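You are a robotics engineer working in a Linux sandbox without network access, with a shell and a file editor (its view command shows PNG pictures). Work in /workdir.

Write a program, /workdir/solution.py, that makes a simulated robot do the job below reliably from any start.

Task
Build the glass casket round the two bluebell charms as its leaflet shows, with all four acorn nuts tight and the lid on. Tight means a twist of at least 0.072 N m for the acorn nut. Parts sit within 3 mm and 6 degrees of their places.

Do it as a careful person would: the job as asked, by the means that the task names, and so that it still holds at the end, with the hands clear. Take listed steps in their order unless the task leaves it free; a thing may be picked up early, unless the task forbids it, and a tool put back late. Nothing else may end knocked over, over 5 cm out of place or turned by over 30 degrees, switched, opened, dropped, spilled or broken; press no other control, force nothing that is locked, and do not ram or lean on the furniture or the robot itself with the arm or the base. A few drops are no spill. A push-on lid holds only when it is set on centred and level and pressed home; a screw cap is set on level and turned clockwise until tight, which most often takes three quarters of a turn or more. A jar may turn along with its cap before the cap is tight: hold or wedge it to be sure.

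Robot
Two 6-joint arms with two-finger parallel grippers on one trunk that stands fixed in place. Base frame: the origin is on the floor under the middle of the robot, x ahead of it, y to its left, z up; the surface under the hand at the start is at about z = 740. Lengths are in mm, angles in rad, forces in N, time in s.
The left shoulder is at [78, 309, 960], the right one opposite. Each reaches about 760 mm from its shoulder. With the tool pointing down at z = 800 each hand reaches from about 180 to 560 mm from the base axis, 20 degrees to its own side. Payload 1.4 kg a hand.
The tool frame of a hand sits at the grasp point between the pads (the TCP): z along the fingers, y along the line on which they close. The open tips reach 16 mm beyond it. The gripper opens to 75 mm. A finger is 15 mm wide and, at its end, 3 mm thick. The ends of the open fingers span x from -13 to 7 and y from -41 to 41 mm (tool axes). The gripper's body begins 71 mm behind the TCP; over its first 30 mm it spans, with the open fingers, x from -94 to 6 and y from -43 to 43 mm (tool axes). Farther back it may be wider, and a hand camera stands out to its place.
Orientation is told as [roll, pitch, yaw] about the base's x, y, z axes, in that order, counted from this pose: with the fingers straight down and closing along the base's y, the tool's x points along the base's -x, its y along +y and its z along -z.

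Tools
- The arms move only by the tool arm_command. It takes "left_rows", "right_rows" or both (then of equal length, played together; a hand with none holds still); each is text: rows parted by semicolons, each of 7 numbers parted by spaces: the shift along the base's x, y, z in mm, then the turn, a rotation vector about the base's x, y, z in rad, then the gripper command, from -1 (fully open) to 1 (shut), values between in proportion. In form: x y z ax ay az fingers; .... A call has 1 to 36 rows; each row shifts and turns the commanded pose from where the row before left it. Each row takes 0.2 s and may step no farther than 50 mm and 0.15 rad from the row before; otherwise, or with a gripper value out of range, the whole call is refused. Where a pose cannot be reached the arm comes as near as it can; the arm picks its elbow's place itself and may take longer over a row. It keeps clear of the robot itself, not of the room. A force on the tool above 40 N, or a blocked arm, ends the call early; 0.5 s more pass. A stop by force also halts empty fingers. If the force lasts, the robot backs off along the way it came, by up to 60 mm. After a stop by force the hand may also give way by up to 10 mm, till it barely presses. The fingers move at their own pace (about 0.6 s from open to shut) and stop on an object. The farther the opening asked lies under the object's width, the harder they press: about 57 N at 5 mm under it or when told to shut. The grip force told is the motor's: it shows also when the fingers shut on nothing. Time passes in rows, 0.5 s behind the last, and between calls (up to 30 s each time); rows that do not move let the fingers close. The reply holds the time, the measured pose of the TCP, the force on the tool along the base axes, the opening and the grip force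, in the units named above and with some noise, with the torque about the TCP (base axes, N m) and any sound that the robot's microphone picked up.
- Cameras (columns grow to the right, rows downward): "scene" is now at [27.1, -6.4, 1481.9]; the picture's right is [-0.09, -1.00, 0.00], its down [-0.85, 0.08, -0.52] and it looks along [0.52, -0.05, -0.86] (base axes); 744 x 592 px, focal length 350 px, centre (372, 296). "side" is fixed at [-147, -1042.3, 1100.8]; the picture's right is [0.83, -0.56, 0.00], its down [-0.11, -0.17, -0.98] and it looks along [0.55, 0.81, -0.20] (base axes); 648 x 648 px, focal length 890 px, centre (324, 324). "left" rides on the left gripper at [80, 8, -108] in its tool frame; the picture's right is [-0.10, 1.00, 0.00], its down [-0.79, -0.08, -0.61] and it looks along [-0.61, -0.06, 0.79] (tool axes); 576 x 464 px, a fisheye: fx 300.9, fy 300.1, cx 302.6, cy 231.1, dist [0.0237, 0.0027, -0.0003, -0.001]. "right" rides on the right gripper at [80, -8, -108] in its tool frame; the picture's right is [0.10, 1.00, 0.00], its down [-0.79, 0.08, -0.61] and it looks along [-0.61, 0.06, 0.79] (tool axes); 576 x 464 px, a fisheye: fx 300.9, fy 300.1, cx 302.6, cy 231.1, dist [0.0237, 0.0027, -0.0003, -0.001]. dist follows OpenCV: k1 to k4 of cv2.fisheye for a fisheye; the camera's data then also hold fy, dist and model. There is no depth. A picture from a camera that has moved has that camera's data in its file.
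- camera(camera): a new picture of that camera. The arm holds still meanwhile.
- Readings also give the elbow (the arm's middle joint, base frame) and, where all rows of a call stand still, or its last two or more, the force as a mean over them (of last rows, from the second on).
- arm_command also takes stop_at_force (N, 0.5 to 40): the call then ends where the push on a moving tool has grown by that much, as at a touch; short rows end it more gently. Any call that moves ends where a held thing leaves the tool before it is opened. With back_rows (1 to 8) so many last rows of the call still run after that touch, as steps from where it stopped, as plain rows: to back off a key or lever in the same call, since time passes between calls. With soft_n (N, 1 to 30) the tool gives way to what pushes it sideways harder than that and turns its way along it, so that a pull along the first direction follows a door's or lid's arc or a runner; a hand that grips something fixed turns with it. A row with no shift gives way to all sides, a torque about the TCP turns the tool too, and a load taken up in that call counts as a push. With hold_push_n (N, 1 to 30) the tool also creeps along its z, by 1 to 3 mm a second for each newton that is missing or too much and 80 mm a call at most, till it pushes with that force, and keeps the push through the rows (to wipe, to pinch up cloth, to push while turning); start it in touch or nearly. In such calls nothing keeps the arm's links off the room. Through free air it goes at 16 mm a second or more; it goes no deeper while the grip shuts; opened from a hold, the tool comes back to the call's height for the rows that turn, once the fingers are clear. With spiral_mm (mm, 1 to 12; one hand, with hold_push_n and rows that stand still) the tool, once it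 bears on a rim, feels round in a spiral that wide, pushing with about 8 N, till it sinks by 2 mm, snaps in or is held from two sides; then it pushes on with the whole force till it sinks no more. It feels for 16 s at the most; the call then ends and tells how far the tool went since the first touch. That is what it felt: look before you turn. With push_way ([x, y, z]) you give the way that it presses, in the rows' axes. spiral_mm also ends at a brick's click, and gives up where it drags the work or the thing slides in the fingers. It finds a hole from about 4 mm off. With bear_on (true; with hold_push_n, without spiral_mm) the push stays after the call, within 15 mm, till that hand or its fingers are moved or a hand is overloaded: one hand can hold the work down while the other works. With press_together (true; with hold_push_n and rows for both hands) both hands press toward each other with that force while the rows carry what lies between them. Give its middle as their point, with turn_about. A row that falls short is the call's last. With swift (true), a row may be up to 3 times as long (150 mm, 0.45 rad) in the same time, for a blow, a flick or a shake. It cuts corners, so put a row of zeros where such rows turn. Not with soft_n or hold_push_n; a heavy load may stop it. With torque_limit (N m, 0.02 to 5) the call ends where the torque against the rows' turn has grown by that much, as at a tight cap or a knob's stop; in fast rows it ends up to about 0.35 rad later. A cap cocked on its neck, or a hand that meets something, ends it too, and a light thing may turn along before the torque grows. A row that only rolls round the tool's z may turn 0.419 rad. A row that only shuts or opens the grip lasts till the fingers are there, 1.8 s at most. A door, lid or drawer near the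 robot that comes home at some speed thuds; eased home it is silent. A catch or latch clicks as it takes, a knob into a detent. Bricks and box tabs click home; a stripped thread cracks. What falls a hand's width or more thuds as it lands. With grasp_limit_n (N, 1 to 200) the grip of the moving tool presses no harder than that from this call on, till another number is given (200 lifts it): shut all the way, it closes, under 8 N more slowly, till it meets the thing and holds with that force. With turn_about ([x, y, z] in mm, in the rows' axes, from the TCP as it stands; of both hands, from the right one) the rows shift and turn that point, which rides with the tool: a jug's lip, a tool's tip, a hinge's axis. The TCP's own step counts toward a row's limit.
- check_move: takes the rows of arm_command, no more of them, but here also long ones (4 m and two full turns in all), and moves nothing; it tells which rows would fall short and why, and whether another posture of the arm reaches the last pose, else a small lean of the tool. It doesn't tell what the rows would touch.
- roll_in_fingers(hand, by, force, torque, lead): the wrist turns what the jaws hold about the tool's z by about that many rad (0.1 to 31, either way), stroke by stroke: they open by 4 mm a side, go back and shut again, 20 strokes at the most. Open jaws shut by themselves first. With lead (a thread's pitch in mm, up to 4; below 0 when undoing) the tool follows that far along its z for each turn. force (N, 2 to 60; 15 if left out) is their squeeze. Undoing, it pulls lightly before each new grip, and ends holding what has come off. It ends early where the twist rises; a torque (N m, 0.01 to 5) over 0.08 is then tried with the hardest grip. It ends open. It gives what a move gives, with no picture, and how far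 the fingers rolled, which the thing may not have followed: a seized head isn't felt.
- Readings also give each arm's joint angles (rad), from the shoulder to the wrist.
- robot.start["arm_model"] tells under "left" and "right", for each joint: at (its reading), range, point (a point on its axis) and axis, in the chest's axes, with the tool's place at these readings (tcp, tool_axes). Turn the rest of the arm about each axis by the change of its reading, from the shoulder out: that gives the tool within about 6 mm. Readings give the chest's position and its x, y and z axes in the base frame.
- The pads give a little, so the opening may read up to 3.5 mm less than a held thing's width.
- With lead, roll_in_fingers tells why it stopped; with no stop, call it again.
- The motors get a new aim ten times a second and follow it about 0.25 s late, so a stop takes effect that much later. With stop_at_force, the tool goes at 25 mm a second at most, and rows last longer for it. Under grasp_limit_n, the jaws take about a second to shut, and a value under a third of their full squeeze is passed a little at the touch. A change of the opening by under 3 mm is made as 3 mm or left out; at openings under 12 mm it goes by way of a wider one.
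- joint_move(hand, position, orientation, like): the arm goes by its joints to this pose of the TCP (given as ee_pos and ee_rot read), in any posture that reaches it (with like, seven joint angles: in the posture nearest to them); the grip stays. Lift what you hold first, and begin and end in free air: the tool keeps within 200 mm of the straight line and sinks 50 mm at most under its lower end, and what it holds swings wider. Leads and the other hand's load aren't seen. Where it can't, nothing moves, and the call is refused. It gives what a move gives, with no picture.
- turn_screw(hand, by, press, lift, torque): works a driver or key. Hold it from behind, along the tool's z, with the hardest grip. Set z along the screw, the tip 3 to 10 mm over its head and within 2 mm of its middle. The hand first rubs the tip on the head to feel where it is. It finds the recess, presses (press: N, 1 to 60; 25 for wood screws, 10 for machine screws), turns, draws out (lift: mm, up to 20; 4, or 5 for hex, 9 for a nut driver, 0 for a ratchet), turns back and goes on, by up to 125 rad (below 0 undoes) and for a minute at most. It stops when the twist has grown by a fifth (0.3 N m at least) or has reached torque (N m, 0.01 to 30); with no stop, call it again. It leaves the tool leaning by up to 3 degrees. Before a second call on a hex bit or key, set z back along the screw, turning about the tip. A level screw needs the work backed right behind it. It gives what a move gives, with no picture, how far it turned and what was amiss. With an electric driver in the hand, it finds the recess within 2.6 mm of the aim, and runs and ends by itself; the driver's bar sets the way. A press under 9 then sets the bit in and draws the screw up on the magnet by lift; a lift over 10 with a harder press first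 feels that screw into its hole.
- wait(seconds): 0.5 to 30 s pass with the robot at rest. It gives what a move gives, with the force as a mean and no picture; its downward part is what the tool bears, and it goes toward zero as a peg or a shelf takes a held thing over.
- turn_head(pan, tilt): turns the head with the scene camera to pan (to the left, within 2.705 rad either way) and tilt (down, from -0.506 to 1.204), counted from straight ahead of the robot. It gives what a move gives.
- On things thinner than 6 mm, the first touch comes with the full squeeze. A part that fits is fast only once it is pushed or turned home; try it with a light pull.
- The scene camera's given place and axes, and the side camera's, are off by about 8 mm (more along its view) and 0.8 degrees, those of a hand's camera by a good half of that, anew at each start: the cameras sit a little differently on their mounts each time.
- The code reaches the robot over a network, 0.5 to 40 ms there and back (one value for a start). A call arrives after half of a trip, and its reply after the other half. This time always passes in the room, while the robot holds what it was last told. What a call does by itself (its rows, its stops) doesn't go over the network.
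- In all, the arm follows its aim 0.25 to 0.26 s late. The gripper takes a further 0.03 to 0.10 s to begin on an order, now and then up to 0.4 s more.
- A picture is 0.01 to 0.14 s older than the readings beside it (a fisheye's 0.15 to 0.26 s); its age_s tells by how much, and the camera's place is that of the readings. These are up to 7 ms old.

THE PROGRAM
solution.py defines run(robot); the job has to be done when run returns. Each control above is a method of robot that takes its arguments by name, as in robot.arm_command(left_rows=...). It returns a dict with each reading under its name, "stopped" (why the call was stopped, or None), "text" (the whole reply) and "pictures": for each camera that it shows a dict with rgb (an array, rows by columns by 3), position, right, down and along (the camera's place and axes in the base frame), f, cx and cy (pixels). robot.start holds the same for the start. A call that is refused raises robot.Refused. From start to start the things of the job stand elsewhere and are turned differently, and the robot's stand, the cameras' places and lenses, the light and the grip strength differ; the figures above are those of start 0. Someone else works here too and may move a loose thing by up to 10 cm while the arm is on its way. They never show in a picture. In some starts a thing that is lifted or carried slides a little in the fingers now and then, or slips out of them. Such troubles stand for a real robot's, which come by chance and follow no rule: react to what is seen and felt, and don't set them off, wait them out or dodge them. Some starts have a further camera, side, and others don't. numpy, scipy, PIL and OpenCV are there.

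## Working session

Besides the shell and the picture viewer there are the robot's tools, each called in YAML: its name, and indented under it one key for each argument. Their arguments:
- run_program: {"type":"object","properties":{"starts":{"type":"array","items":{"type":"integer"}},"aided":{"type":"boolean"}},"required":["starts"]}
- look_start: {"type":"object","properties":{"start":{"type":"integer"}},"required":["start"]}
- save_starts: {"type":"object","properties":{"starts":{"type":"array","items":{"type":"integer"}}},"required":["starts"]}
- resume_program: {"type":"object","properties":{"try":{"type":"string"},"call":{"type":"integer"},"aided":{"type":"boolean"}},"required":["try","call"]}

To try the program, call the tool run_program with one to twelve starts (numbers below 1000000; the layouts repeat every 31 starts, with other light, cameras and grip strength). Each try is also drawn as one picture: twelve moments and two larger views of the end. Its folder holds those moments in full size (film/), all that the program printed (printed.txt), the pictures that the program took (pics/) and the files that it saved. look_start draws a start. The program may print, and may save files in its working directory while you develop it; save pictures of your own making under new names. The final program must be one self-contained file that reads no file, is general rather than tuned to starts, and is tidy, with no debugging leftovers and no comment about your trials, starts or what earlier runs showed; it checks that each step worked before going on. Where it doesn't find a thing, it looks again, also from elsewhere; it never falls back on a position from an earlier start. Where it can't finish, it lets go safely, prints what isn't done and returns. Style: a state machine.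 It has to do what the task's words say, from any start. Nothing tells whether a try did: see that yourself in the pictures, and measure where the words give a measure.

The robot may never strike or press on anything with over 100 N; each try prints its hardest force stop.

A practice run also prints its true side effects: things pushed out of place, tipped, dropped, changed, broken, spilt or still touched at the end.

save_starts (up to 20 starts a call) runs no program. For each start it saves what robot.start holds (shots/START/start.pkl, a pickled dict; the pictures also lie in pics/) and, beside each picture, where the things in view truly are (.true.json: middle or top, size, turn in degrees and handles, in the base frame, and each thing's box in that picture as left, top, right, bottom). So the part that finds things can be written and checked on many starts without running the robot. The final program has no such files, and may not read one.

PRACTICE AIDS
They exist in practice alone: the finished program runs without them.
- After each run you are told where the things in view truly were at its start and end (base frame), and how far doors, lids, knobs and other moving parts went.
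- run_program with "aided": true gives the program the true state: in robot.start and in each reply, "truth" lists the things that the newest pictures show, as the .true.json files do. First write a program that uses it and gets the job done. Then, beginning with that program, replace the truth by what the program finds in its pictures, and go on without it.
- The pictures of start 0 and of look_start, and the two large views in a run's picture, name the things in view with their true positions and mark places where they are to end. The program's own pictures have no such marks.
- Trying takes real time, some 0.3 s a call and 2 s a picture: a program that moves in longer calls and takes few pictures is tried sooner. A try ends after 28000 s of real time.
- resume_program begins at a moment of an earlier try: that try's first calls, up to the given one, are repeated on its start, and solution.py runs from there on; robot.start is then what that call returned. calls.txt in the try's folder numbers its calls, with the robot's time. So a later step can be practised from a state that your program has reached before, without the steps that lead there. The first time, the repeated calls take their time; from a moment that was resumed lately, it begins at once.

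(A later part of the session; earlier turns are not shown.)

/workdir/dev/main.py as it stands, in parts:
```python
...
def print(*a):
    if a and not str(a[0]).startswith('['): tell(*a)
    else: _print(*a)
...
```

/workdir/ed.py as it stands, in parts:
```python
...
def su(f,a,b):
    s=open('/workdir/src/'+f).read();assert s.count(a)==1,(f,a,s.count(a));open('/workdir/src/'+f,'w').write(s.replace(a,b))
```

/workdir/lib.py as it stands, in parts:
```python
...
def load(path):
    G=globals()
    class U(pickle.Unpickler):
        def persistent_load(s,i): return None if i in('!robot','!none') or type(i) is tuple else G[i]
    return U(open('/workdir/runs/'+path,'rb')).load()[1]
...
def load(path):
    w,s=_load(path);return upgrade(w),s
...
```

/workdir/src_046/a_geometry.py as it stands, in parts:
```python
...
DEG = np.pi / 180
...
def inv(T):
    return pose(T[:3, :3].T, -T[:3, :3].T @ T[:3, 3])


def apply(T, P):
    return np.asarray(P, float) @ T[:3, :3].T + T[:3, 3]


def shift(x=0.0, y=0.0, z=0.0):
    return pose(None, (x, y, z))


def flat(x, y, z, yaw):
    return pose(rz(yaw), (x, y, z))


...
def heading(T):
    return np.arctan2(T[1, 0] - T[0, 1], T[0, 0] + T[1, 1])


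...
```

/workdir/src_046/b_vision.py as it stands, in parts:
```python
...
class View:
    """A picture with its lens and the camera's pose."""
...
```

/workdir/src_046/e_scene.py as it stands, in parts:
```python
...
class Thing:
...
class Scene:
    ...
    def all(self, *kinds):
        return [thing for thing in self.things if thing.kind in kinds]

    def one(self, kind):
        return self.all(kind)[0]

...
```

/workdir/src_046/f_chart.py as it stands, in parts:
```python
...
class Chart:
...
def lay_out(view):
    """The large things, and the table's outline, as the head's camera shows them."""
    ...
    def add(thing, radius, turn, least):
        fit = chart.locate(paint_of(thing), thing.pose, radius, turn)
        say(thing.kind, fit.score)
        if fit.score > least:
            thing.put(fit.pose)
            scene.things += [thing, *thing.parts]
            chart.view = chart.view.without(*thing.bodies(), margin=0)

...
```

View /workdir/runs/046_start154/film.png

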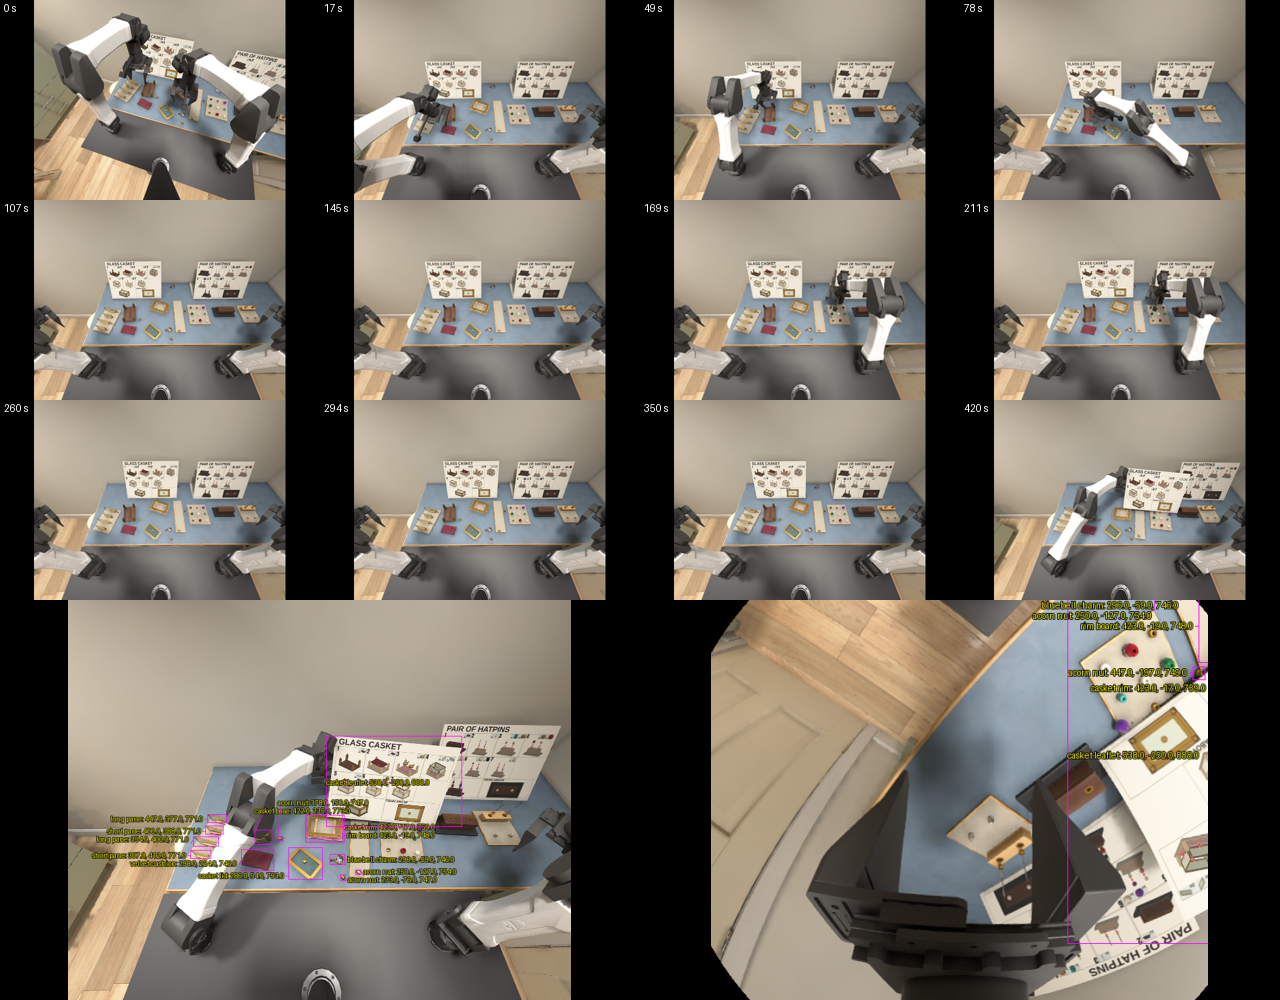

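```bash
cd /workdir && cat src/g_survey.py && cat lib.py | head -120
```

```text
# ---------------------------------------------------------------- knowing where everything is

LARGE = ("base", "cushion", "rack", "rim", "lid")
PANES = ("long pane", "short pane")
SMALL = {"charm": 2, "nut": 4}
HEAD_VIEWS = ((0, 0.95), (-0.4, 1.05), (0.4, 1.05), (0, 0.7))
LEAST_SCORE = {"charm": 0.27, "nut": 0.8}


class Surveyor(Rig):
    """Finds the large things with the head's camera, and the small ones with those of the hands."""

    def __init__(self, robot):
        super().__init__(robot)
        self.head_error, self.forgotten = np.eye(4), []

    @property
    def base(self):
        return self.scene.one("base")

    def carrier(self, thing):
        return next((other for other in self.scene.things if thing in other.parts), None)

    def nearest_arm(self, place):
        return min(self.arms, key=lambda arm: arm.distance(place))

    def head_view(self, pan, tilt):
        for arm in self.arms:
            if not arm.parked:
                arm.park()
        self.call("turn_head", pan=pan, tilt=tilt)
        view = View(self.robot.camera(camera="scene")["pictures"]["scene"])
        view.pose = self.head_error @ view.pose
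        return view

    def take_stock(self):
        for angles in HEAD_VIEWS:
            found = lay_out(self.head_view(*angles))
            missing = [kind for kind in LARGE if not found.all(kind)]
            if not missing:
                self.scene.things, self.scene.outline = found.things, found.outline
                return
        raise Trouble("not found: " + ", ".join(missing))

    def calibrate_arms(self):
        """Calibrates both arms, and brings what only the head has seen into line with what they saw."""
        large = self.scene.all(*LARGE)
        surveyed = {thing: thing.pose for thing in self.scene.things}
        outline = np.c_[self.scene.outline, np.zeros(len(self.scene.outline))]
        for arm in self.arms:
            calibrate(self, arm, [self.base] + sorted(set(large) - {self.base}, key=lambda thing: arm.distance(thing.place))[:2])
            seen = [thing for thing in large if thing.anchor is not None]
            if len(seen) < 2:
                raise Trouble("the %s hand's camera does not find the parts" % arm.name)
            change = rigid_match(np.array([surveyed[thing][:3, 3] for thing in seen]), np.array([thing.place for thing in seen]))
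            for thing in self.scene.things:
                if thing.anchor is None and thing.kind not in ("slab", "guard") and self.carrier(thing) is None:
                    thing.put(change @ surveyed[thing])
            self.scene.outline = apply(change, outline)[:, :2].astype(np.float32)
        self.head_error, self.calibrated = change @ self.head_error, True
        self.scene.one("rim board").put(shift(z=TABLE - self.scene.one("rim").place[2]) @ self.scene.one("rim").pose)

    def review(self, angles=HEAD_VIEWS[0], radius=150):
        """Finds anew, with the head's camera, the large things that have been moved. Gives the rest of the picture."""
        view, held, shown = self.head_view(*angles), [arm.held for arm in self.arms], []
        for thing in self.scene.all(*LARGE):
            if thing in held or self.carrier(thing) is not None:
                continue
            others = [other for other in self.scene.things if other not in (thing, *thing.parts)
                      and other.kind not in SMALL and (other.kind, thing.kind) != ("rim board", "rim")]
            chart, paint = chart_of(self.scene, view, others, 0), paint_of(thing)
            here, fit = chart.locate(paint, thing.pose, 12, 0.08), chart.locate(paint, thing.pose, radius, np.pi / 2)
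            say('   review', thing.kind, here.score, fit.score, dif(thing.pose, fit.pose))
            if here.score < 0.5 and fit.score > max(here.score + 0.12, 0.4):
                thing.put(fit.pose)
                thing.anchor = None
                if thing.kind == "rim" and norm((thing.place - self.scene.one("rim board").place)[:2]) > 40:
                    thing.put(chart.locate(paint, shift(z=TABLE - thing.place[2]) @ thing.pose, 20, 0.1).pose)
            elif here.score > 0.4:
                shown += [apply(here.pose @ inv(thing.pose), body) for body in thing.bodies()]
        return view.without(*shown, margin=1)

    def overviews(self, arm):
        """Poses from which a hand's camera looks down on the table."""
        poses = [hand_pose(shoulder(arm.side) + rz(azimuth) @ (r, 0, z), azimuth + turn, tilt)
                 for azimuth in np.arange(-40, 81, 15) * DEG * -arm.side for r in (240, 330, 420, 510) for z in (-40, 60)
                 for turn in (0, 1.3, -1.3) for tilt in (0, 0.3)]
        return [T for T in poses if arm.spare(T) > SPARE and T[0, 3] > 200 and arm.room(T) > 30]

    def is_new(self, kind, place, but=None, share=1.0):
        return all(norm((thing.middle - place)[:2]) > share * (14, 26, 30)[(thing.kind, kind).count("charm")]
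                   for thing in self.scene.all(*SMALL) if thing is not but)

    def is_frame(self, place):
        """Whether brass that is seen at a place belongs to the lid, the rim or a pane."""
        return any(thing.distance(place[None])[0] < 1.5 for thing in self.scene.all("lid", "rim", *PANES))

    def strangers(self, view, but=None, close=True, everywhere=False):
        """Nuts and charms in a picture that are not known yet, as (kind, place); and the view that was searched."""
        low = self.scene.all(*SMALL, "nut board")
        chart = chart_of(self.scene, view, [thing for thing in self.scene.things if thing not in low], 3 if close else 1, everywhere)
        for board in self.scene.all("nut board") if close else ():
            fit = refine([chart.view.showing(40 * chart.tints["table"])], board.shape, board.pose, (3, 3, 0.01, 1e-4, 1e-4, 0.01), 4)
            board.pose = fit.pose if fit.score > 0.3 else board.pose
        found = []
        for _, kind, place in chart.small_things(close):
            if everywhere:
                for _ in range(2):
                    place = view.on_level(view.pixel(place), levels_at(self.scene, place, 0)[-1] + 9)
            room = self.scene.free_around(place[None], low + self.scene.all(*PLATES, *PANES) * everywhere)[0]
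            if abs(place[1]) < 560 and room > 1 and self.is_new(kind, place, but):
                found.append((kind, place))
        return found, chart.view

    def missing(self):
        return [kind for kind, count in SMALL.items() for _ in range(count - len(self.scene.all(kind)))]

    def search_table(self, centre, dropped=False):
        """Looks over the table, first near that place, until all charms and nuts are known."""
        found, blanks = self.strangers(self.review(), close=False)[0], []
        spots = GRID[self.scene.free_around(GRID, self.scene.all(*SMALL, *PLATES, *PANES)) > 4]
        weight = 1 / (1 + (norm(spots - centre[:2], axis=1) / 150) ** 2)
        poses = [(arm, T) for arm in self.arms if arm.held is None for T in self.overviews(arm)]

        def overlooked(view, margin):
            return np.all([overlooks(view, spots + margin * corner) for corner in CORNERS], axis=0)

        def gain(arm, T):
            arm.open_view.pose = T @ arm.mount
            return weight[overlooked(arm.open_view, 8)].sum() * (0.6 if arm.parked else 1)

        for k in range(16):
            say('overview', k, [(k, p[:2].round()) for k, p in found])
            for kind, place in found:
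                fresh = self.is_new(kind, place) and sum(norm(place - blank) < 20 for blank in blanks) < 2
                if self.missing() and fresh and not self.take_in(kind, place):
                    blanks.append(place)
            if not self.missing():
                return
            if k == 6:
                found = self.strangers(self.review(HEAD_VIEWS[1]), close=False)[0]
                continue
            arm, T = poses.pop(np.argmax([gain(*entry) for entry in poses]))
            arm.grip = -1.0
            arm.travel(T)
            found, view = self.strangers(arm.look(), everywhere=dropped or k > 3)
            weight[overlooked(arm.open_view, 8)] *= 0.3
            weight[overlooked(view, 14)] *= 0.1
        raise Trouble("not found: a " + " and a ".join(self.missing()))

    def take_in(self, kind, place):
        """Studies what may be a charm or nut, and keeps it if it is one."""
        thing = self.scene.add(kind, flat(*place[:2], levels_at(self.scene, place, 0.1)[-1], 0))
        try:
            self.study(thing, SMALL)
        except Lost:
            self.scene.things.remove(thing)
            return False
        for other in self.forgotten:
            if other.kind == thing.kind and norm(other.middle - thing.middle) < 15:
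                thing.failures = other.failures
        kin = [other for other in self.scene.all(thing.kind) if other is not thing]
        if len(kin) == SMALL[thing.kind]:
            # One too many: one of the others has been moved since it was seen.
            loose = [other for other in kin if self.carrier(other) is None]
            self.scene.things.remove(min(loose or [thing], key=lambda other: norm(other.place - thing.place)))
        return True

    def study(self, thing, kinds=()):
        """Looks at a charm or nut from two sides, to tell how it lies and which of the kinds it is."""
        views, free, upright = [], [arm for arm in self.arms if arm.held is None], stands(thing) and not kinds
        for turn in (0.7, -0.9):
            _, T, arm = min(((*arm.overlook(thing.middle, turn), arm) for arm in free),
                            key=lambda way: way[0] + 0.1 * way[2].distance(thing.middle) + 1000 * bool(views and way[2] is not views[0].arm))
            if T is None:
                raise Lost(thing, "cannot be looked at")
            arm.grip = -1.0
            arm.travel(T)
            views.append(arm.look())
            place, spread = thing.middle, 8
            if len(views) == 1 or not thing.studied:
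                near = [other for _, other in self.strangers(views[-1], thing)[0] if norm(other - place) < 45]
                place, spread = min(near, key=lambda other: norm(other - thing.middle), default=place), 18
            thing.studied, hope = False, 0
            for kind in kinds or [thing.kind]:
                fit = fit_nut(self.scene, views, place, spread, upright) if kind == "nut" else fit_charm(self.scene, views, place, spread)
                say('   study', arm.name[0], kind, fit.score, fit.pose is not None and show(fit.pose), place[:2].round())
                merit = fit.score / LEAST_SCORE[kind] / (1 if kinds else 0.85)
                hope = max(hope, merit)
                if merit > 1 and self.is_new(kind, fit.pose[:3, 3], thing, 0.6) and not self.is_frame(Thing(kind, fit.pose).middle):
                    thing.become(kind, fit.pose)
                    thing.studied, thing.views = True, views
                    break
            if hope < 0.5:
                break
        if not thing.studied:
            raise Lost(thing)

    def look_at(self, place, turn, distance=110):
        """A picture of a place by the nearer of the free hands."""
        arm = min(self.arms, key=lambda arm: (arm.held is not None, arm.distance(place)))
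        arm.grip = -1.0
        arm.travel(arm.viewpoint(place, turn, distance=distance))
        return arm.look()

    def find_again(self, thing):
        """Seeks a large part that has been moved or has fallen."""
        fits = []
        for angles, turn in zip(HEAD_VIEWS, (0.3, -0.9, 1.0)):
            self.review(angles, 250)
            view = self.look_at(thing.place + 15 * UP, turn, 130)
            apart = view if thing is self.base else view.without(*self.base.bodies())
            if thing.kind in ("base", "rack") and (sight(self, apart, thing, 25) or sight(self, apart, thing, within=110, turn=np.pi / 2)):
                return
            fits.append(fit_anyhow(self.scene, view, thing, thing.place))
            say('   anyhow', thing.kind, fits[-1].score, fits[-1].pose is not None and show(fits[-1].pose))
            if best(fits).score > 0.5 - 0.08 * len(fits):
                thing.put(best(fits).pose)
                thing.anchor = None
                if rests(thing.kind, thing.pose):
                    thing.put(flat(*thing.place[:2], rest_level(thing.pose), heading(thing.pose)))
                    sight(self, apart, thing)
                return
        raise Lost(thing, "is not found")
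import glob,pickle,json,sys,os,time
for f in sorted(glob.glob('/workdir/src/*.py')): exec(compile(open(f).read(),f,'exec'))
np.set_printoptions(precision=2,suppress=True,linewidth=170)
from mont import montage
def show(T): return '(%.1f %.1f %.1f yaw %.1f slant %.1f)'%(*T[:3,3],heading(T)/DEG,slant(T)/DEG)
_logs={}
def logof(run):
    if run not in _logs: _logs[run]={e['index']:e for e in pickle.load(open(f'/workdir/runs/{run}/log.pkl','rb'))}
    return _logs[run]
def getview(run,i):
    e=logof(run)[i]
    if 'rgb' not in e['lens']: return oldview(run,i)
    v=View({**e['lens'],'rgb':cv2.imdecode(e['lens']['rgb'],1)});v.pose=e['pose'];v.e=e;v.gap=e['gap'];v.tool=e['tool'];v.index=i
    v.things={}
    for k,T in e['things']: v.things.setdefault(k,[]).append(T)
    for s in gripper_solids(e['gap']): v.hide(apply(inv(e['mount']),s))
    return v
def dif(A,B):
    e=between(A,B);return '(%.2f %.2f %.2f | %.2f %.2f %.2f)'%(*e[:3],*e[3:]/DEG)
def bgr(v): return np.ascontiguousarray(v.rgb[...,::-1])
def sheet(run,idx,cols=3,sc=1):
    ims=[]
    for i in idx or logof(run):
        a=bgr(getview(run,i));cv2.putText(a,str(i),(5,22),0,.7,(0,0,255),2);ims.append(a)
    montage(ims,cols,sc=sc)
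def picfile(run,i):
    calls=[l.split() for l in open(f'/workdir/runs/{run}/calls.txt')];cams=[int(c[0]) for c in calls if 'camera' in c]
    fs=sorted([f for f in glob.glob(f'/workdir/runs/{run}/pics/*.png') if int(os.path.basename(f).split('_')[0])>0],key=lambda f:int(os.path.basename(f).split('_')[0]))
    if len(fs)==len(cams): return fs[cams.index(i)]
    p=logof(run)[i]['lens']['position']
    return min(fs,key=lambda f:norm(np.array(json.load(open(f[:-4]+'.json')).get('position',(0,0,0)))-p))
def oldview(run,i):
    e=logof(run)[i];f=picfile(run,i)
    v=View({**e['lens'],'rgb':np.ascontiguousarray(cv2.imread(f)[...,::-1])});v.pose=e['pose'];v.e=e
    if 'mount' in e:
        v.gap=e['gap']
        for s in gripper_solids(e['gap']): v.hide(apply(inv(e['mount']),s))
    return v
def zoom(v,box,s,gain=1.3):
    x0,y0,x1,y1=box
    a=cv2.warpAffine(np.ascontiguousarray(v.rgb[...,::-1]),np.array([[1/s,0,x0],[0,1/s,y0]]),(int((x1-x0)*s),int((y1-y0)*s)),flags=cv2.INTER_CUBIC|cv2.WARP_INVERSE_MAP)
    return (255*(a/255.)**(1/gain)).astype(np.uint8)
def dots(a,uv,box,s,col,r=1):
    for u in np.reshape(uv,(-1,2)): cv2.circle(a,tuple(np.round((u-box[:2])*s*8).astype(int)),int(8*r),col,-1,cv2.LINE_AA,3)
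def draw(v,shape,T,s=None,box=None,gain=1.3,W=750):
    P,uv,t,n=edge_pixels(v,shape,T);off,st=nearest_edges(v,uv,t,n,2,1)
    box=np.array((*(uv.min(0)-10),*(uv.max(0)+10)) if box is None else box,float)
    s=s or W/max(box[2]-box[0],(box[3]-box[1])*1.3)
    a=zoom(v,box,s,gain);ok=(abs(off)<.7)&(st>0);dots(a,uv[ok],box,s,(0,255,0));dots(a,uv[~ok],box,s,(0,0,255));return a
def moves(run,lo=0,hi=1e9):
    for m in pickle.load(open(f'/workdir/runs/{run}/moves.pkl','rb')):
        if lo<=m['call']<=hi:
            s=1 if m['arm']=='left' else -1
            a=forward(s,m['qa']);r=forward(s,m['q'])
            print(m['call'],m['arm'][0],'K' if m['known'] else '?',m['n'],m['hold'],np.round(m['pose'][:3,3],1),'lag',np.round(r[:3,3]-a[:3,3],1),'F',m['force'],m['gap'],m['opt'] or '')
def load(path):
    G=globals()
    class U(pickle.Unpickler):
        def persistent_load(s,i): return None if i in('!robot','!none') or type(i) is tuple else G[i]
    return U(open('/workdir/runs/'+path,'rb')).load()[1]
def plot(sc,extra=(),s=1.0,pts=()):
    a=np.full((int(800*s),int(1300*s),3),255,np.uint8)
    px=lambda P:np.round(np.c_[(550-P[:,1])*s,(900-P[:,0])*s]).astype(np.int32)
    if sc.outline is not None: cv2.polylines(a,[px(np.array(sc.outline))],True,(255,120,0),1)
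    for side in(1,-1):
        for r in(460,525,680): cv2.circle(a,tuple(px(shoulder(side)[None])[0].tolist()),int(r*s),(220,220,220),1)
    for t in list(sc.things)+list(extra):
        for lo,hi in t.solids: cv2.polylines(a,[cv2.convexHull(px(apply(t.pose,box_corners(lo,hi))))],True,(0,0,255) if t in extra else (0,0,0) if t.kind in SOLIDS else (0,150,0),1)
    for p in pts: cv2.circle(a,tuple(px(np.array(p)[None])[0].tolist()),3,(255,0,255),-1)
    return a
def world(v):
    sc=Scene();sc.things=[Thing(k,T) for k,T in v.e['things']];b=sc.one('base')
    for t in sc.things:
        s=inv(b.pose)@t.pose
        if t is not b and t.kind in('cushion','charm','long pane','short pane','rim','nut') and (abs(s[:2,3])<(62,42)).all() and 5<s[2,3]<63 and not(v.e['hold'] is not None and norm((v.tool@v.e['hold'])[:3,3]-t.place)<4 and v.gap<60): b.parts[t]=s
    return sc
def heldthing(v,sc): return min(sc.things,key=lambda t:norm((v.tool@v.e['hold'])[:3,3]-t.place))
def isheld(v,sc):
    if v.e['hold'] is None or v.gap>62: return None
    h=heldthing(v,sc);return h if norm((v.tool@v.e['hold'])[:3,3]-h.place)<.01 else None
def upgrade(w):
    old=w.__dict__.pop('seated',[])
    for t in w.scene.things:
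        t.__dict__.setdefault('seated',t in old);t.__dict__.setdefault('failures',[]);t.__dict__.setdefault('drags',0);t.__dict__.setdefault('doubtful',False)
    w.__dict__.setdefault('comebacks',0);w.__dict__.setdefault('bad_sites',[]);w.__dict__.setdefault('usual_cost',4)
    if not w.scene.all('guard'): w.scene.add('guard',np.eye(4))
    w.__dict__.setdefault('forgotten',[])
    return w
_load=load
def load(path):
    w,s=_load(path);return upgrade(w),s
def upgrade_arms(w):
    if len(w.left.errors)==25: return
    for a in w.arms:
        a.errors=np.r_[a.errors,np.zeros(6)];a.middle=np.array([400.,300*a.side,950]);_,points,axes=chain(a.side,inverse(a.side,hand_pose(a.middle,0))[0]);a.trim=np.cross(axes,points-a.middle).T
    if w.sightings:
        old=np.array(w.anchors)[:,:3].copy()
        for _ in range(3): w._solve()
        T=rigid_match(old,np.array(w.anchors)[:,:3])
        for t in w.scene.things+[w.site]*bool(w.site):
            if t.kind not in('slab','guard'): t.pose=T@t.pose
        w.head_error=T@w.head_error;w.scene.outline=apply(T,np.c_[w.scene.outline,0*w.scene.outline[:,0]])[:,:2].astype(np.float32)
```

```bash
cd /workdir && cat src/f_chart.py && sed -n 1,120p src/e_scene.py
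```

```text
# ---------------------------------------------------------------- finding things by their colours

def pane_paint(k, half):
    """Where a pane shows in the rack, and where a longer one would."""
    spots = [(s * x, (k - 1.5) * PANE_PITCH, z) for s in (1, -1) for x in (40, 45, 50) for z in (30, 40, 50)]
    return ("glass" if half > 40 else "no glass", spots)


# Points of each thing, and the colour that they show.
PAINT = {
    "cushion": [("crimson", patch(45, 25, 12, 9)), ("table", frame(55, 35, 6))],
    "rim board": [("brass", frame(57.5, 37.5, 21, 6)), ("cream", patch(20, 14, 8)), ("solid", frame(67, 47, 8)),
                  ("table", frame(78, 60, 8))],
    "lid": [("brass", [p for p in frame(51, 31, 10, 4) if abs(p[0]) + abs(p[1]) < 76]), ("table", frame(62, 42, 6)),
            ("blue", frame(38, 18, 8))],
    "base": [("wood", patch(44, 24, 12, 9)), ("solid", frame(61, 41, 12)), ("table", frame(73, 53, 8)),
             ("solid", [(x, y, z) for x, y in STUDS for z in (21, 30, 40, 50)] * 2)],
    "rack": [("solid", frame(61, 91, 8)), ("table", frame(72, 102, 8)), ("wood or brass", patch(24, 72, 21, 48) * 3)],
    "nut board": [("cream", patch(130, 30, 8, 15)), ("table", frame(142, 42, 6, 8))],
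    "bead board": [("cream", frame(80, 70, 8) + patch(25, 25, 8, 51) * 4), ("table", frame(92, 82, 6)),
                   ("bead", [(x, y, 21) for x in (-50, 0, 50) for y in (-50, 0, 50)] * 2)],
    "leaflet": [("paper", [(z * LEAFLET_LEAN, y, z) for z in (6, 30, 60, 90) for y in np.linspace(-205, 205, 30)]),
                ("table", [(-7, y, 0) for y in np.linspace(-220, 220, 60)]),
                ("table", [(z * LEAFLET_LEAN, y, z) for z in (0, 6, 12, 21, 30, 40) for y in (-220, 220)] * 3)],
    "rim": [("brass", frame(57.5, 37.5, 4, 5)), ("no brass", frame(70, 50, 4) + frame(45, 25, 4))],
}


def paint_of(thing):
    paint = PAINT[thing.kind]
    if thing.kind == "rack":
        return paint + [pane_paint(round(seat[1, 3] / PANE_PITCH + 1.5), part.solids[0, 1, 0]) for part, seat in thing.parts.items()]
    return [("solid" if thing.parts and tint == "wood" else tint, points) for tint, points in paint]


def ramp(value, zero, one):
    return np.clip((value - zero) / (one - zero), -1, 1)


def overlooks(view, spots):
    """Which spots of the table the camera sees, and steeply enough to tell small things."""
    eye = view.pose[:3, 3]
    spots = np.concatenate([spots[..., :2], np.full(spots.shape[:-1] + (1,), TABLE + 8)], -1)
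    return view.shows(view.pixel(spots)) & (norm(spots[..., :2] - eye[:2], axis=-1) < 1.15 * (eye[2] - TABLE))


class Chart:
    """A picture sorted into colours, each told relative to the table's blue."""

    def __init__(self, view, blue_spots):
        self.view, light = view, np.log(view.image + 4)
        hues = np.dstack([light[..., 0] - light[..., 2], light[..., 1] - (light[..., 0] + light[..., 2]) / 2, light.mean(2)])
        uv = view.pixel(np.c_[blue_spots, np.full(len(blue_spots), TABLE)])
        uv = uv[view.shows(uv)]
        seen = view.sample(uv[None], hues)[0] if len(uv) >= 20 else hues[view.hidden == 0][::20]
        red, green, light = (hues - np.median(seen[abs(seen[:, 0] - np.percentile(seen[:, 0], 20)) < 0.1], axis=0)).transpose(2, 0, 1)
        table = ramp(np.hypot(red, 2.2 * green), 0.18, 0.08)
        brass = np.minimum(ramp(red, 0.58, 0.8), ramp(green, 0.05, 0.11))
        cream = np.minimum(ramp(np.hypot(red - 0.38, 2.2 * green), 0.2, 0.1), ramp(light, -0.9, -0.7))
        glass = ramp(green - 0.1 * np.maximum(red - 0.4, 0), 0.035, 0.06)
        self.tints = {
            "table": table, "solid": -table, "blue": ramp(red, 0.3, 0.15), "brass": brass, "no brass": -brass,
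            "pure brass": np.minimum(brass, ramp(green, 0.11, 0.16)), "yellow": np.maximum(ramp(green + red / 2, 0.18, 0.36), 0),
            "dark or brass": np.maximum(brass, np.minimum(-table, ramp(light, -0.1, -0.3))),
            "cream": cream, "glass": glass, "no glass": -glass, "bead": -np.maximum(cream, table),
            "crimson": np.minimum(ramp(green, -0.2, -0.35), ramp(red, 0.3, 0.5)), "wood or brass": ramp(red, 0.5, 0.7),
            "wood": np.minimum(ramp(np.hypot(red - 0.72, 2.5 * (green + 0.05)), 0.33, 0.18), ramp(light, -0.1, -0.3)),
            "paper": np.minimum(ramp(red, 0.15, 0.25), np.maximum(ramp(light, 0, 0.15), 0))}

    def values(self, tint, points):
        """How well each point shows that colour, from -1 to 1; 0 where it is not seen."""
        uv = self.view.pixel(points)
        return self.view.sample(uv, self.tints[tint]) * self.view.shows(uv)

    def merits(self, paint, poses):
        """How well a thing at each of the poses matches the picture, at most 1."""
        poses = np.array(poses)
        return sum(self.values(tint, np.array(points) @ poses[:, :3, :3].transpose(0, 2, 1) + poses[:, None, :3, 3]).sum(1)
                   for tint, points in paint) / sum(len(points) for _, points in paint)

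    def locate(self, paint, near, radius, turn=np.pi, cell=5.0):
        """The best match for a thing within that radius of a pose, and turned by no more than `turn` from it."""
        pad = int(max(np.abs(points).max() for _, points in paint) * 1.3 / cell) + 2
        n = int(radius / cell)
        axis = np.arange(-n - pad, n + pad + 1) * cell
        grid = np.stack(np.meshgrid(axis, axis, [0.0], indexing="ij"), -1)[:, :, 0] + near[:3, 3]
        layers = {(tint, z): self.values(tint, grid + (0, 0, z)) for tint, points in paint for z in {p[2] for p in points}}
        outside = 1e6 * (norm(grid[pad:-pad, pad:-pad] - near[:3, 3], axis=2) > radius)
        starts = []
        for yaw in heading(near) + np.linspace(-turn, turn, int(turn / 0.07) + 2):
            total = sum(layers[tint, p[2]][i:i + 2 * n + 1, j:j + 2 * n + 1] for tint, points in paint
                        for p, (i, j, _) in zip(points, np.round(points @ rz(yaw).T / cell).astype(int) + pad)) - outside
            i, j = np.unravel_index(total.argmax(), total.shape)
            starts.append((total[i, j], flat(*grid[i + pad, j + pad], yaw)))
        return best(self.climb(paint, T) for _, T in sorted(starts, key=lambda start: -start[0])[:4])

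    def climb(self, paint, T):
        for step in (3, 3, 2, 1.5, 1, 0.5):
            trials = [moved(T, np.array([x, y, 0, 0, 0, a / 80]) * step) for x, y, a in itertools.product((0, -1, 1), repeat=3)]
            merits = self.merits(paint, trials)
            T = trials[merits.argmax()]
        return Fit(T, merits.max())

    def table_outline(self):
        axis = np.arange(-900.0, 901, 5)
        blue = self.values("table", np.stack(np.meshgrid(axis + 400, axis, [TABLE], indexing="ij"), -1)[:, :, 0]) > 0.5
        blue = cv2.morphologyEx(blue.astype(np.uint8), cv2.MORPH_OPEN, np.ones((3, 3)))
        _, labels, sizes, _ = cv2.connectedComponentsWithStats(cv2.dilate(blue, np.ones((9, 9))))
        cells = np.argwhere((labels == sizes[1:, -1].argmax() + 1) & (blue > 0))
        return cv2.convexHull((axis[cells] + (400, 0)).astype(np.float32))[:, 0]

    def small_things(self, close=True):
        """What looks like a nut or a charm: (merit, kind, place), best first."""
        eye, cell = self.view.pose[:3, 3], 1.5
        axis = np.arange(-1.2, 1.2, cell / (eye[2] - TABLE)) * (eye[2] - TABLE)
        grid = np.stack(np.meshgrid(axis + eye[0], axis + eye[1], [TABLE + 9], indexing="ij"), -1)[:, :, 0]
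        r = norm(np.indices((37, 37)) - 18, axis=0) * cell

        def mean(image, inner, outer):
            ring = ((r >= inner) & (r < outer)).astype(np.float32)
            return cv2.filter2D(image, -1, ring / ring.sum())

        if close:
            brass, yellow = self.values("pure brass", grid), self.values("yellow", grid)
            ring = mean(cv2.dilate(yellow, np.ones((3, 3))), 14.5, 18)
            maps = {"charm": ring - mean(yellow, 0, 10) - 0.7 * mean(yellow, 24, 27),
                    "nut": (mean(brass, 0, 5.5) - mean(brass, 12, 16)) / 2}
        else:
            dark, brass = self.values("dark or brass", grid), self.values("brass", grid)
            maps = {"charm": mean(dark, 10, 17) * 0.9 - mean(dark, 23, 27) * 0.4 + 0.1,
                    "nut": (mean(brass, 0, 4) + mean(dark, 0, 5.5) - 2 * mean(dark, 12, 16)) / 4}
        kept, seen = [], overlooks(self.view, grid)
        for kind, merit in maps.items():
            peaks = np.argwhere((merit == cv2.dilate(merit, np.ones((9, 9)))) & (merit > (0.55 if close else 0.33)) & seen)
            for i, j in sorted(peaks, key=lambda peak: -merit[tuple(peak)]):
                if all(norm(grid[i, j] - place) > (26 if other == "charm" else 11) for _, other, place in kept):
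                    kept.append((merit[i, j], kind, grid[i, j]))
        return sorted(kept, key=lambda entry: -entry[0])


GRID_PITCH = 12
GRID = np.array(list(itertools.product(range(160, 820, GRID_PITCH), range(-540, 541, GRID_PITCH))), float)
LEAST_MERIT = {"cushion": 0.5, "rim board": 0.5, "lid": 0.5, "base": 0.5, "rack": 0.42, "nut board": 0.5, "leaflet": 0.5}


def lay_out(view):
    """The large things, and the table's outline, as the head's camera shows them."""
    scene = Scene()
    chart = Chart(view.without(*scene.add("slab", np.eye(4)).bodies()), GRID)
    scene.outline = chart.table_outline()
    scene.add("guard", np.eye(4))

    def add(thing, radius, turn, least):
        fit = chart.locate(paint_of(thing), thing.pose, radius, turn)
        say(thing.kind, fit.score)
        if fit.score > least:
            thing.put(fit.pose)
            scene.things += [thing, *thing.parts]
            chart.view = chart.view.without(*thing.bodies(), margin=0)

    for kind, least in LEAST_MERIT.items():
        thing = Thing(kind, flat(470, 30, TABLE, 0))
        if kind == "rack":
            thing.parts = {Thing(name + " pane", None): shift(0, (k - 1.5) * PANE_PITCH, BOARD)
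                           for k, name in enumerate(("short", "long") * 2)}
        add(thing, 540, np.pi, least)
    for board in scene.all("rim board"):
        scene.add("rim", board.pose @ shift(z=RIM_REST))
    for leaflet in scene.all("leaflet"):
        depth = apply(inv(leaflet.pose), np.c_[scene.outline, scene.outline[:, 0]])[:, 0].max()
        scene.add("wall", leaflet.pose @ shift(max(depth, 180)))
    # The other kit stands to the right, in line with this one.
    for leaflet, board in zip(scene.all("leaflet"), scene.all("nut board")):
        add(Thing("leaflet", leaflet.pose @ shift(y=-700)), 150, 0.1, 0.15)
        add(Thing("bead board", flat(*board.place, heading(leaflet.pose)) @ shift(y=-140)), 130, 0.1, 0.15)
    return scene


# ---------------------------------------------------------------- what is on the table

def centred(x, y, low, high):
    return (-x, -y, low), (x, y, high)


def patch(x, y, z, pitch=12.0):
    return [(a, b, z) for a in np.linspace(-x, x, int(2 * x / pitch) + 2) for b in np.linspace(-y, y, int(2 * y / pitch) + 2)]


def frame(x, y, z, pitch=10.0):
    return [p for p in patch(x, y, z, pitch) if abs(p[0]) == x or abs(p[1]) == y]


def pane_shape(half):
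    shape = Shape()
    add_pane(shape, half)
    return shape


SHAPES = {"base": base_shape(), "rim": rim_shape(), "lid": lid_shape(), "cushion": cushion_shape(),
          "disc": disc_shape(), "bail": add_bail(Shape()), "charm": add_bail(disc_shape()),
          "nut": nut_shape(), "walled base": base_shape((0, 1, 2, 10, 11)), "rack": rack_shape((0, 0, 0, 0)),
          "nut board": Convex(np.array(frame(135, 35, 0) + frame(135, 35, BOARD))),
          "long pane": pane_shape(54), "short pane": pane_shape(34)}
SOLIDS = {
    "base": [centred(65, 45, 0, FLOOR)] + [((x - 6, y - 6, 0), (x + 6, y + 6, POST_TOP)) for x, y in STUDS]
    + [((x - 2, y - 2, 0), (x + 2, y + 2, STUD_TOP)) for x, y in STUDS],
    "rim": [((-64, y - 6.5, 0), (64, y + 6.5, RIM_THICK)) for y in (-37.5, 37.5)]
    + [((x - 6.5, -44, 0), (x + 6.5, 44, RIM_THICK)) for x in (-57.5, 57.5)],
    "lid": [centred(56, 36, 0, 10), centred(7, 7, 0, 26)],
    "cushion": [centred(49, 29, 0, 12)],
    "charm": [centred(16.5, 7, 0, 8), centred(7, 16.5, 0, 8), centred(13, 13, 0, 11), ((0, -5, 2), (35, 5, 7))],
    "nut": [centred(6, 6, 0, 14), centred(3, 3, 0, 18)],
    "rack": [centred(65, 95, 0, BOARD)] + [((-29, y - 8, 0), (29, y + 8, 20)) for y in (-72, -24, 24, 72)],
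    "long pane": [centred(54, 1.5, 0, PANE_HEIGHT)],
    "short pane": [centred(34, 1.5, 0, PANE_HEIGHT)],
    "rim board": [centred(70, 50, 0, BOARD)] + [((x - 4, -46, 0), (x + 4, 46, RIM_REST)) for x in (-36, 36)],
    "nut board": [centred(135, 35, 0, BOARD)],
    "bead board": [centred(85, 75, 0, BOARD), centred(62, 62, 0, 30), ((-70, -330, 0), (70, -110, 70)), ((-90, -520, 0), (90, -330, 140))],
    "leaflet": [((z * LEAFLET_LEAN - 3, -214, 0), (200, 214, z + 20)) for z in range(0, 260, 20)],
    "wall": [((15, -900, 0), (300, 900, 900))],
    "slab": [((-200, -445, 810), (155, 445, 890))],
    "guard": [((-200, -460, 795), (172, 460, 900))],
}


class Thing:
    def __init__(self, kind, T):
        self.anchor, self.groove, self.seat, self.parts, self.views = None, None, None, {}, []
        self.seated, self.doubtful, self.misses, self.drags, self.failures = False, False, 0, 0, []
        self.become(kind, T)

    def become(self, kind, T):
        self.kind, self.pose, self.solids, self.studied = kind, T, np.array(SOLIDS[kind], float), False

    @property
    def shape(self):
        if not self.parts:
            return SHAPES[self.kind]
        walled = any(part.kind == "rim" for part in self.parts)
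        shape = Shape().join(SHAPES["walled base" if walled else self.kind], np.eye(4))
        for part, seat in self.parts.items():
            shape.join(part.shape, seat, edges=part.kind == "rim" and part.seated or self.kind == "rack")
        return shape

    def put(self, T):
        """Sets the pose of the thing and of the parts that it carries."""
        self.pose = T
        for part, seat in self.parts.items():
            part.pose = T @ seat

    @property
    def middle(self):
        return apply(self.pose, self.solids[0].mean(0))

    def corners(self):
        return apply(self.pose, box_corners(self.solids[:, 0].min(0), self.solids[:, 1].max(0)))

    def bodies(self, first=0):
        return [apply(self.pose, box_corners(low, high)) for low, high in self.solids[first:]]

    @property
    def place(self):
        return self.pose[:3, 3]

    def distance(self, points):
        """How far each point is outside the thing."""
        local = apply(inv(self.pose), points)[:, None]
        outside = np.maximum(self.solids[:, 0] - local, local - self.solids[:, 1])
        return (norm(np.maximum(outside, 0), axis=2) + np.minimum(outside.max(2), 0)).min(1)

    def skin(self, pitch=9.0):
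        """Points all over the thing's boxes, in its own frame."""
        grids = [itertools.product(*(np.linspace(a, b, int((b - a) / pitch) + 2) for a, b in zip(low, high)))
                 for low, high in self.solids]
        return np.array([point for grid in grids for point in grid])


class Scene:
    def __init__(self):
        self.things, self.outline = [], None

    def add(self, kind, T):
        self.things.append(Thing(kind, T))
        return self.things[-1]

    def all(self, *kinds):
        return [thing for thing in self.things if thing.kind in kinds]

    def one(self, kind):
        return self.all(kind)[0]

    def inside(self, points):
        """How far points are from the table's edge, inward."""
        return np.array([cv2.pointPolygonTest(self.outline, (float(p[0]), float(p[1])), True) for p in points])

    def free_around(self, points, ignore=()):
```

```bash
cd /workdir && export OMP_NUM_THREADS=1 && cat > e1.py <<'EOF'
from ed import *
su('f_chart.py','''    # The other kit stands to the right, in line with this one.
    for leaflet, board in zip(scene.all("leaflet"), scene.all("nut board")):
        add(Thing("leaflet", leaflet.pose @ shift(y=-700)), 150, 0.1, 0.15)
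        add(Thing("bead board", flat(*board.place, heading(leaflet.pose)) @ shift(y=-140)), 130, 0.1, 0.15)
''','''    # The other kit stands to the right, in line with this one. The leaflet that was found may belong to either.
    for leaflet in scene.all("leaflet"):
        ours = abs(apply(inv(leaflet.pose), scene.all("rim board", "base", "rack")[0].place)[1]) < 430
        add(Thing("leaflet", leaflet.pose @ shift(y=-660 if ours else 660)), 180, 0.1, 0.15)
        for board in scene.all("nut board"):
            add(Thing("bead board", flat(*board.place, heading(leaflet.pose)) @ shift(y=-140)), 130, 0.1, 0.15)
''')
EOF
cat > t5.py <<'EOF'
from lib import *
import sys
OUT=[]
def say(*a): OUT.append(a)
import lib
lib.say=say
seen=set()
for d in sorted(glob.glob('runs/*_start*'),reverse=True):
    n=int(d.split('start')[1])
    if n%31 in seen and not d.startswith('runs/046'): continue
    try:
        fs=sorted([f for f in glob.glob(d+'/pics/*_scene.json')],key=lambda f:int(os.path.basename(f).split('_')[0]))
        fs=[f for f in fs if int(os.path.basename(f).split('_')[0])>0]
        if not fs or 'STATE survey' not in open(d+'/detail.txt').read(300): continue
    except Exception as e: continue
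    seen.add(n%31)
    j=json.load(open(fs[0]));j['rgb']=np.ascontiguousarray(cv2.imread(fs[0][:-5]+'.png')[...,::-1])
    OUT.clear();sc=lay_out(View(j))
    L=sc.all('leaflet');r=sc.all('rim board','base','rack')
    print(n,n%31,[round(s,2) for k,s in OUT if k in('leaflet','bead board')],[apply(inv(L[0].pose),t.place)[:2].round() for t in r+L[1:]+sc.all('nut board','bead board')],round(heading(L[0].pose)/DEG))
print(sorted(set(range(31))-seen))
EOF
time python3 t5.py
```

```text
154 30 [np.float32(0.75), np.float32(0.11), np.float32(0.88)] [array([-93., 491.]), array([-159.,  728.]), array([-208.,  882.]), array([-163.,  344.]), array([-151.,  194.])] -1
153 29 [np.float32(0.88), np.float32(0.78), np.float32(0.83)] [array([ -98., -242.]), array([-87., -77.]), array([-146.,  182.]), array([ -15., -742.]), array([-165., -388.]), array([-157., -540.])] 1
152 28 [np.float32(0.91), np.float32(0.74), np.float32(0.63)] [array([ -86., -130.]), array([-92.,  35.]), array([-206.,  251.]), array([  -0., -633.]), array([-172., -274.]), array([-151., -427.])] 0
148 24 [np.float32(0.88), np.float32(0.78), np.float32(0.87)] [array([ -99., -241.]), array([-80., -22.]), array([-184.,  153.]), array([  22., -724.]), array([-105., -374.]), array([-128., -526.])] -1
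147 23 [np.float32(0.87), np.float32(0.8), np.float32(0.87)] [array([ -75., -188.]), array([-77.,  12.]), array([-163.,  229.]), array([ -11., -679.]), array([-119., -328.]), array([-148., -476.])] 1
146 22 [np.float32(0.89), np.float32(0.39), np.float32(0.54)] [array([ -72., -208.]), array([-228.,   -9.]), array([-209.,  186.]), array([  -2., -696.]), array([-144., -344.]), array([-140., -497.])] -45
145 21 [np.float32(0.85), np.float32(0.77), np.float32(0.68)] [array([ -78., -187.]), array([-138.,   17.]), array([-141.,  223.]), array([ -12., -704.]), array([-218., -354.]), array([-153., -497.])] 1
142 18 [np.float32(0.92), np.float32(0.77), np.float32(0.8)] [array([ -82., -158.]), array([-101.,   55.]), array([-142.,  233.]), array([   6., -672.]), array([-132., -308.]), array([-142., -471.])] 0
138 14 [np.float32(0.9), np.float32(0.8), np.float32(0.87)] [array([ -76., -116.]), array([-117.,   50.]), array([-233.,  245.]), array([   6., -627.]), array([ -96., -293.]), array([-141., -432.])] 0
131 7 [np.float32(0.87), np.float32(0.84), np.float32(0.85)] [array([ -76., -164.]), array([-103.,   41.]), array([-162.,  243.]), array([  -3., -648.]), array([-153., -297.]), array([-143., -455.])] 1
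129 5 [np.float32(0.91), np.float32(0.23), np.float32(0.38)] [array([-109., -205.]), array([-126.,    0.]), array([-183.,  220.]), array([ -29., -677.]), array([-147., -353.]), array([-158., -489.])] -45
125 1 [np.float32(0.84), np.float32(0.82), np.float32(0.9)] [array([ -94., -189.]), array([-105.,   -3.]), array([-131.,  205.]), array([   9., -676.]), array([ -31., -345.]), array([-137., -482.])] -1
120 27 [np.float32(0.72), np.float32(0.82), np.float32(0.88)] [array([ -77., -175.]), array([-108.,  -31.]), array([-120.,  126.]), array([  -8., -651.]), array([-155., -317.]), array([-149., -464.])] 0
119 26 [np.float32(0.86), np.float32(0.81), np.float32(0.84)] [array([ -86., -198.]), array([-147.,   -5.]), array([-134.,  194.]), array([   9., -668.]), array([-152., -328.]), array([-139., -477.])] -2
118 25 [np.float32(0.8), np.float32(0.79), np.float32(0.81)] [array([-104., -191.]), array([-132.,  -21.]), array([-118.,  207.]), array([   7., -674.]), array([-124., -317.]), array([-140., -477.])] 0
113 20 [np.float32(0.93), np.float32(0.79), np.float32(0.87)] [array([ -99., -143.]), array([-145.,   36.]), array([-157.,  210.]), array([   7., -667.]), array([-152., -315.]), array([-140., -465.])] 0
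112 19 [np.float32(0.89), np.float32(0.83), np.float32(0.85)] [array([-100., -166.]), array([-102.,   -3.]), array([-175.,  227.]), array([ -26., -655.]), array([-167., -327.]), array([-159., -461.])] 2
110 17 [np.float32(0.91), np.float32(0.73), np.float32(0.81)] [array([-103., -267.]), array([-142.,  -86.]), array([-159.,  112.]), array([ -13., -767.]), array([-174., -414.]), array([-154., -552.])] 1
109 16 [np.float32(0.87), np.float32(0.82), np.float32(0.86)] [array([ -74., -199.]), array([-115.,  -29.]), array([-176.,  169.]), array([  14., -686.]), array([-147., -343.]), array([-134., -494.])] -1
108 15 [np.float32(0.94), np.float32(0.79), np.float32(0.83)] [array([ -87., -170.]), array([-136.,   26.]), array([-146.,  224.]), array([  -0., -655.]), array([-152., -305.]), array([-143., -455.])] 0
105 12 [np.float32(0.81), np.float32(0.81), np.float32(0.89)] [array([ -76., -138.]), array([-134.,   40.]), array([-133.,  231.]), array([  -4., -648.]), array([-156., -310.]), array([-148., -458.])] -1
103 10 [np.float32(0.92), np.float32(0.75), np.float32(0.68)] [array([ -92., -190.]), array([-119.,   29.]), array([-159.,  226.]), array([ -27., -683.]), array([-172., -335.]), array([-162., -474.])] 3
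75 13 [np.float32(0.84), np.float32(0.8), np.float32(0.81)] [array([-113., -135.]), array([-69.,  43.]), array([-163.,  257.]), array([ -23., -629.]), array([-154., -268.]), array([-157., -430.])] 2
73 11 [np.float32(0.91), np.float32(0.79), np.float32(0.73)] [array([ -85., -264.]), array([-118.,  -94.]), array([-148.,  100.]), array([  26., -768.]), array([-140., -435.]), array([-128., -574.])] -2
71 9 [np.float32(0.86), np.float32(0.8), np.float32(0.86)] [array([ -79., -196.]), array([-98.,  -9.]), array([-207.,  186.]), array([  15., -666.]), array([-147., -330.]), array([-130., -470.])] -1
70 8 [np.float32(0.91), np.float32(0.76), np.float32(0.71)] [array([ -75., -189.]), array([-131.,   32.]), array([-209.,  208.]), array([   3., -688.]), array([-152., -330.]), array([-143., -484.])] 1
68 6 [np.float32(0.78), np.float32(0.82), np.float32(0.87)] [array([ -73., -200.]), array([-108.,  -63.]), array([-179.,  184.]), array([  -1., -702.]), array([-154., -354.]), array([-145., -505.])] 0
66 4 [np.float32(0.9), np.float32(0.78), np.float32(0.81)] [array([ -80., -214.]), array([-117.,  -11.]), array([-204.,  163.]), array([  -8., -719.]), array([-121., -393.]), array([-150., -521.])] 0
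65 3 [np.float32(0.89), np.float32(0.75), np.float32(0.78)] [array([ -83., -136.]), array([-105.,   43.]), array([-241.,  218.]), array([  11., -674.]), array([-152., -286.]), array([-141., -474.])] -1
64 2 [np.float32(0.91), np.float32(0.82), np.float32(0.84)] [array([ -92., -210.]), array([-103.,   -5.]), array([-200.,  158.]), array([ -36., -693.]), array([-169., -339.]), array([-168., -489.])] 3
62 0 [np.float32(0.9), np.float32(0.81), np.float32(0.85)] [array([ -87., -203.]), array([-139.,  -32.]), array([-136.,  197.]), array([ -11., -691.]), array([-168., -346.]), array([-154., -494.])] -1
[]
real	0m53.508s
user	0m50.344s
sys	0m0.783s
```

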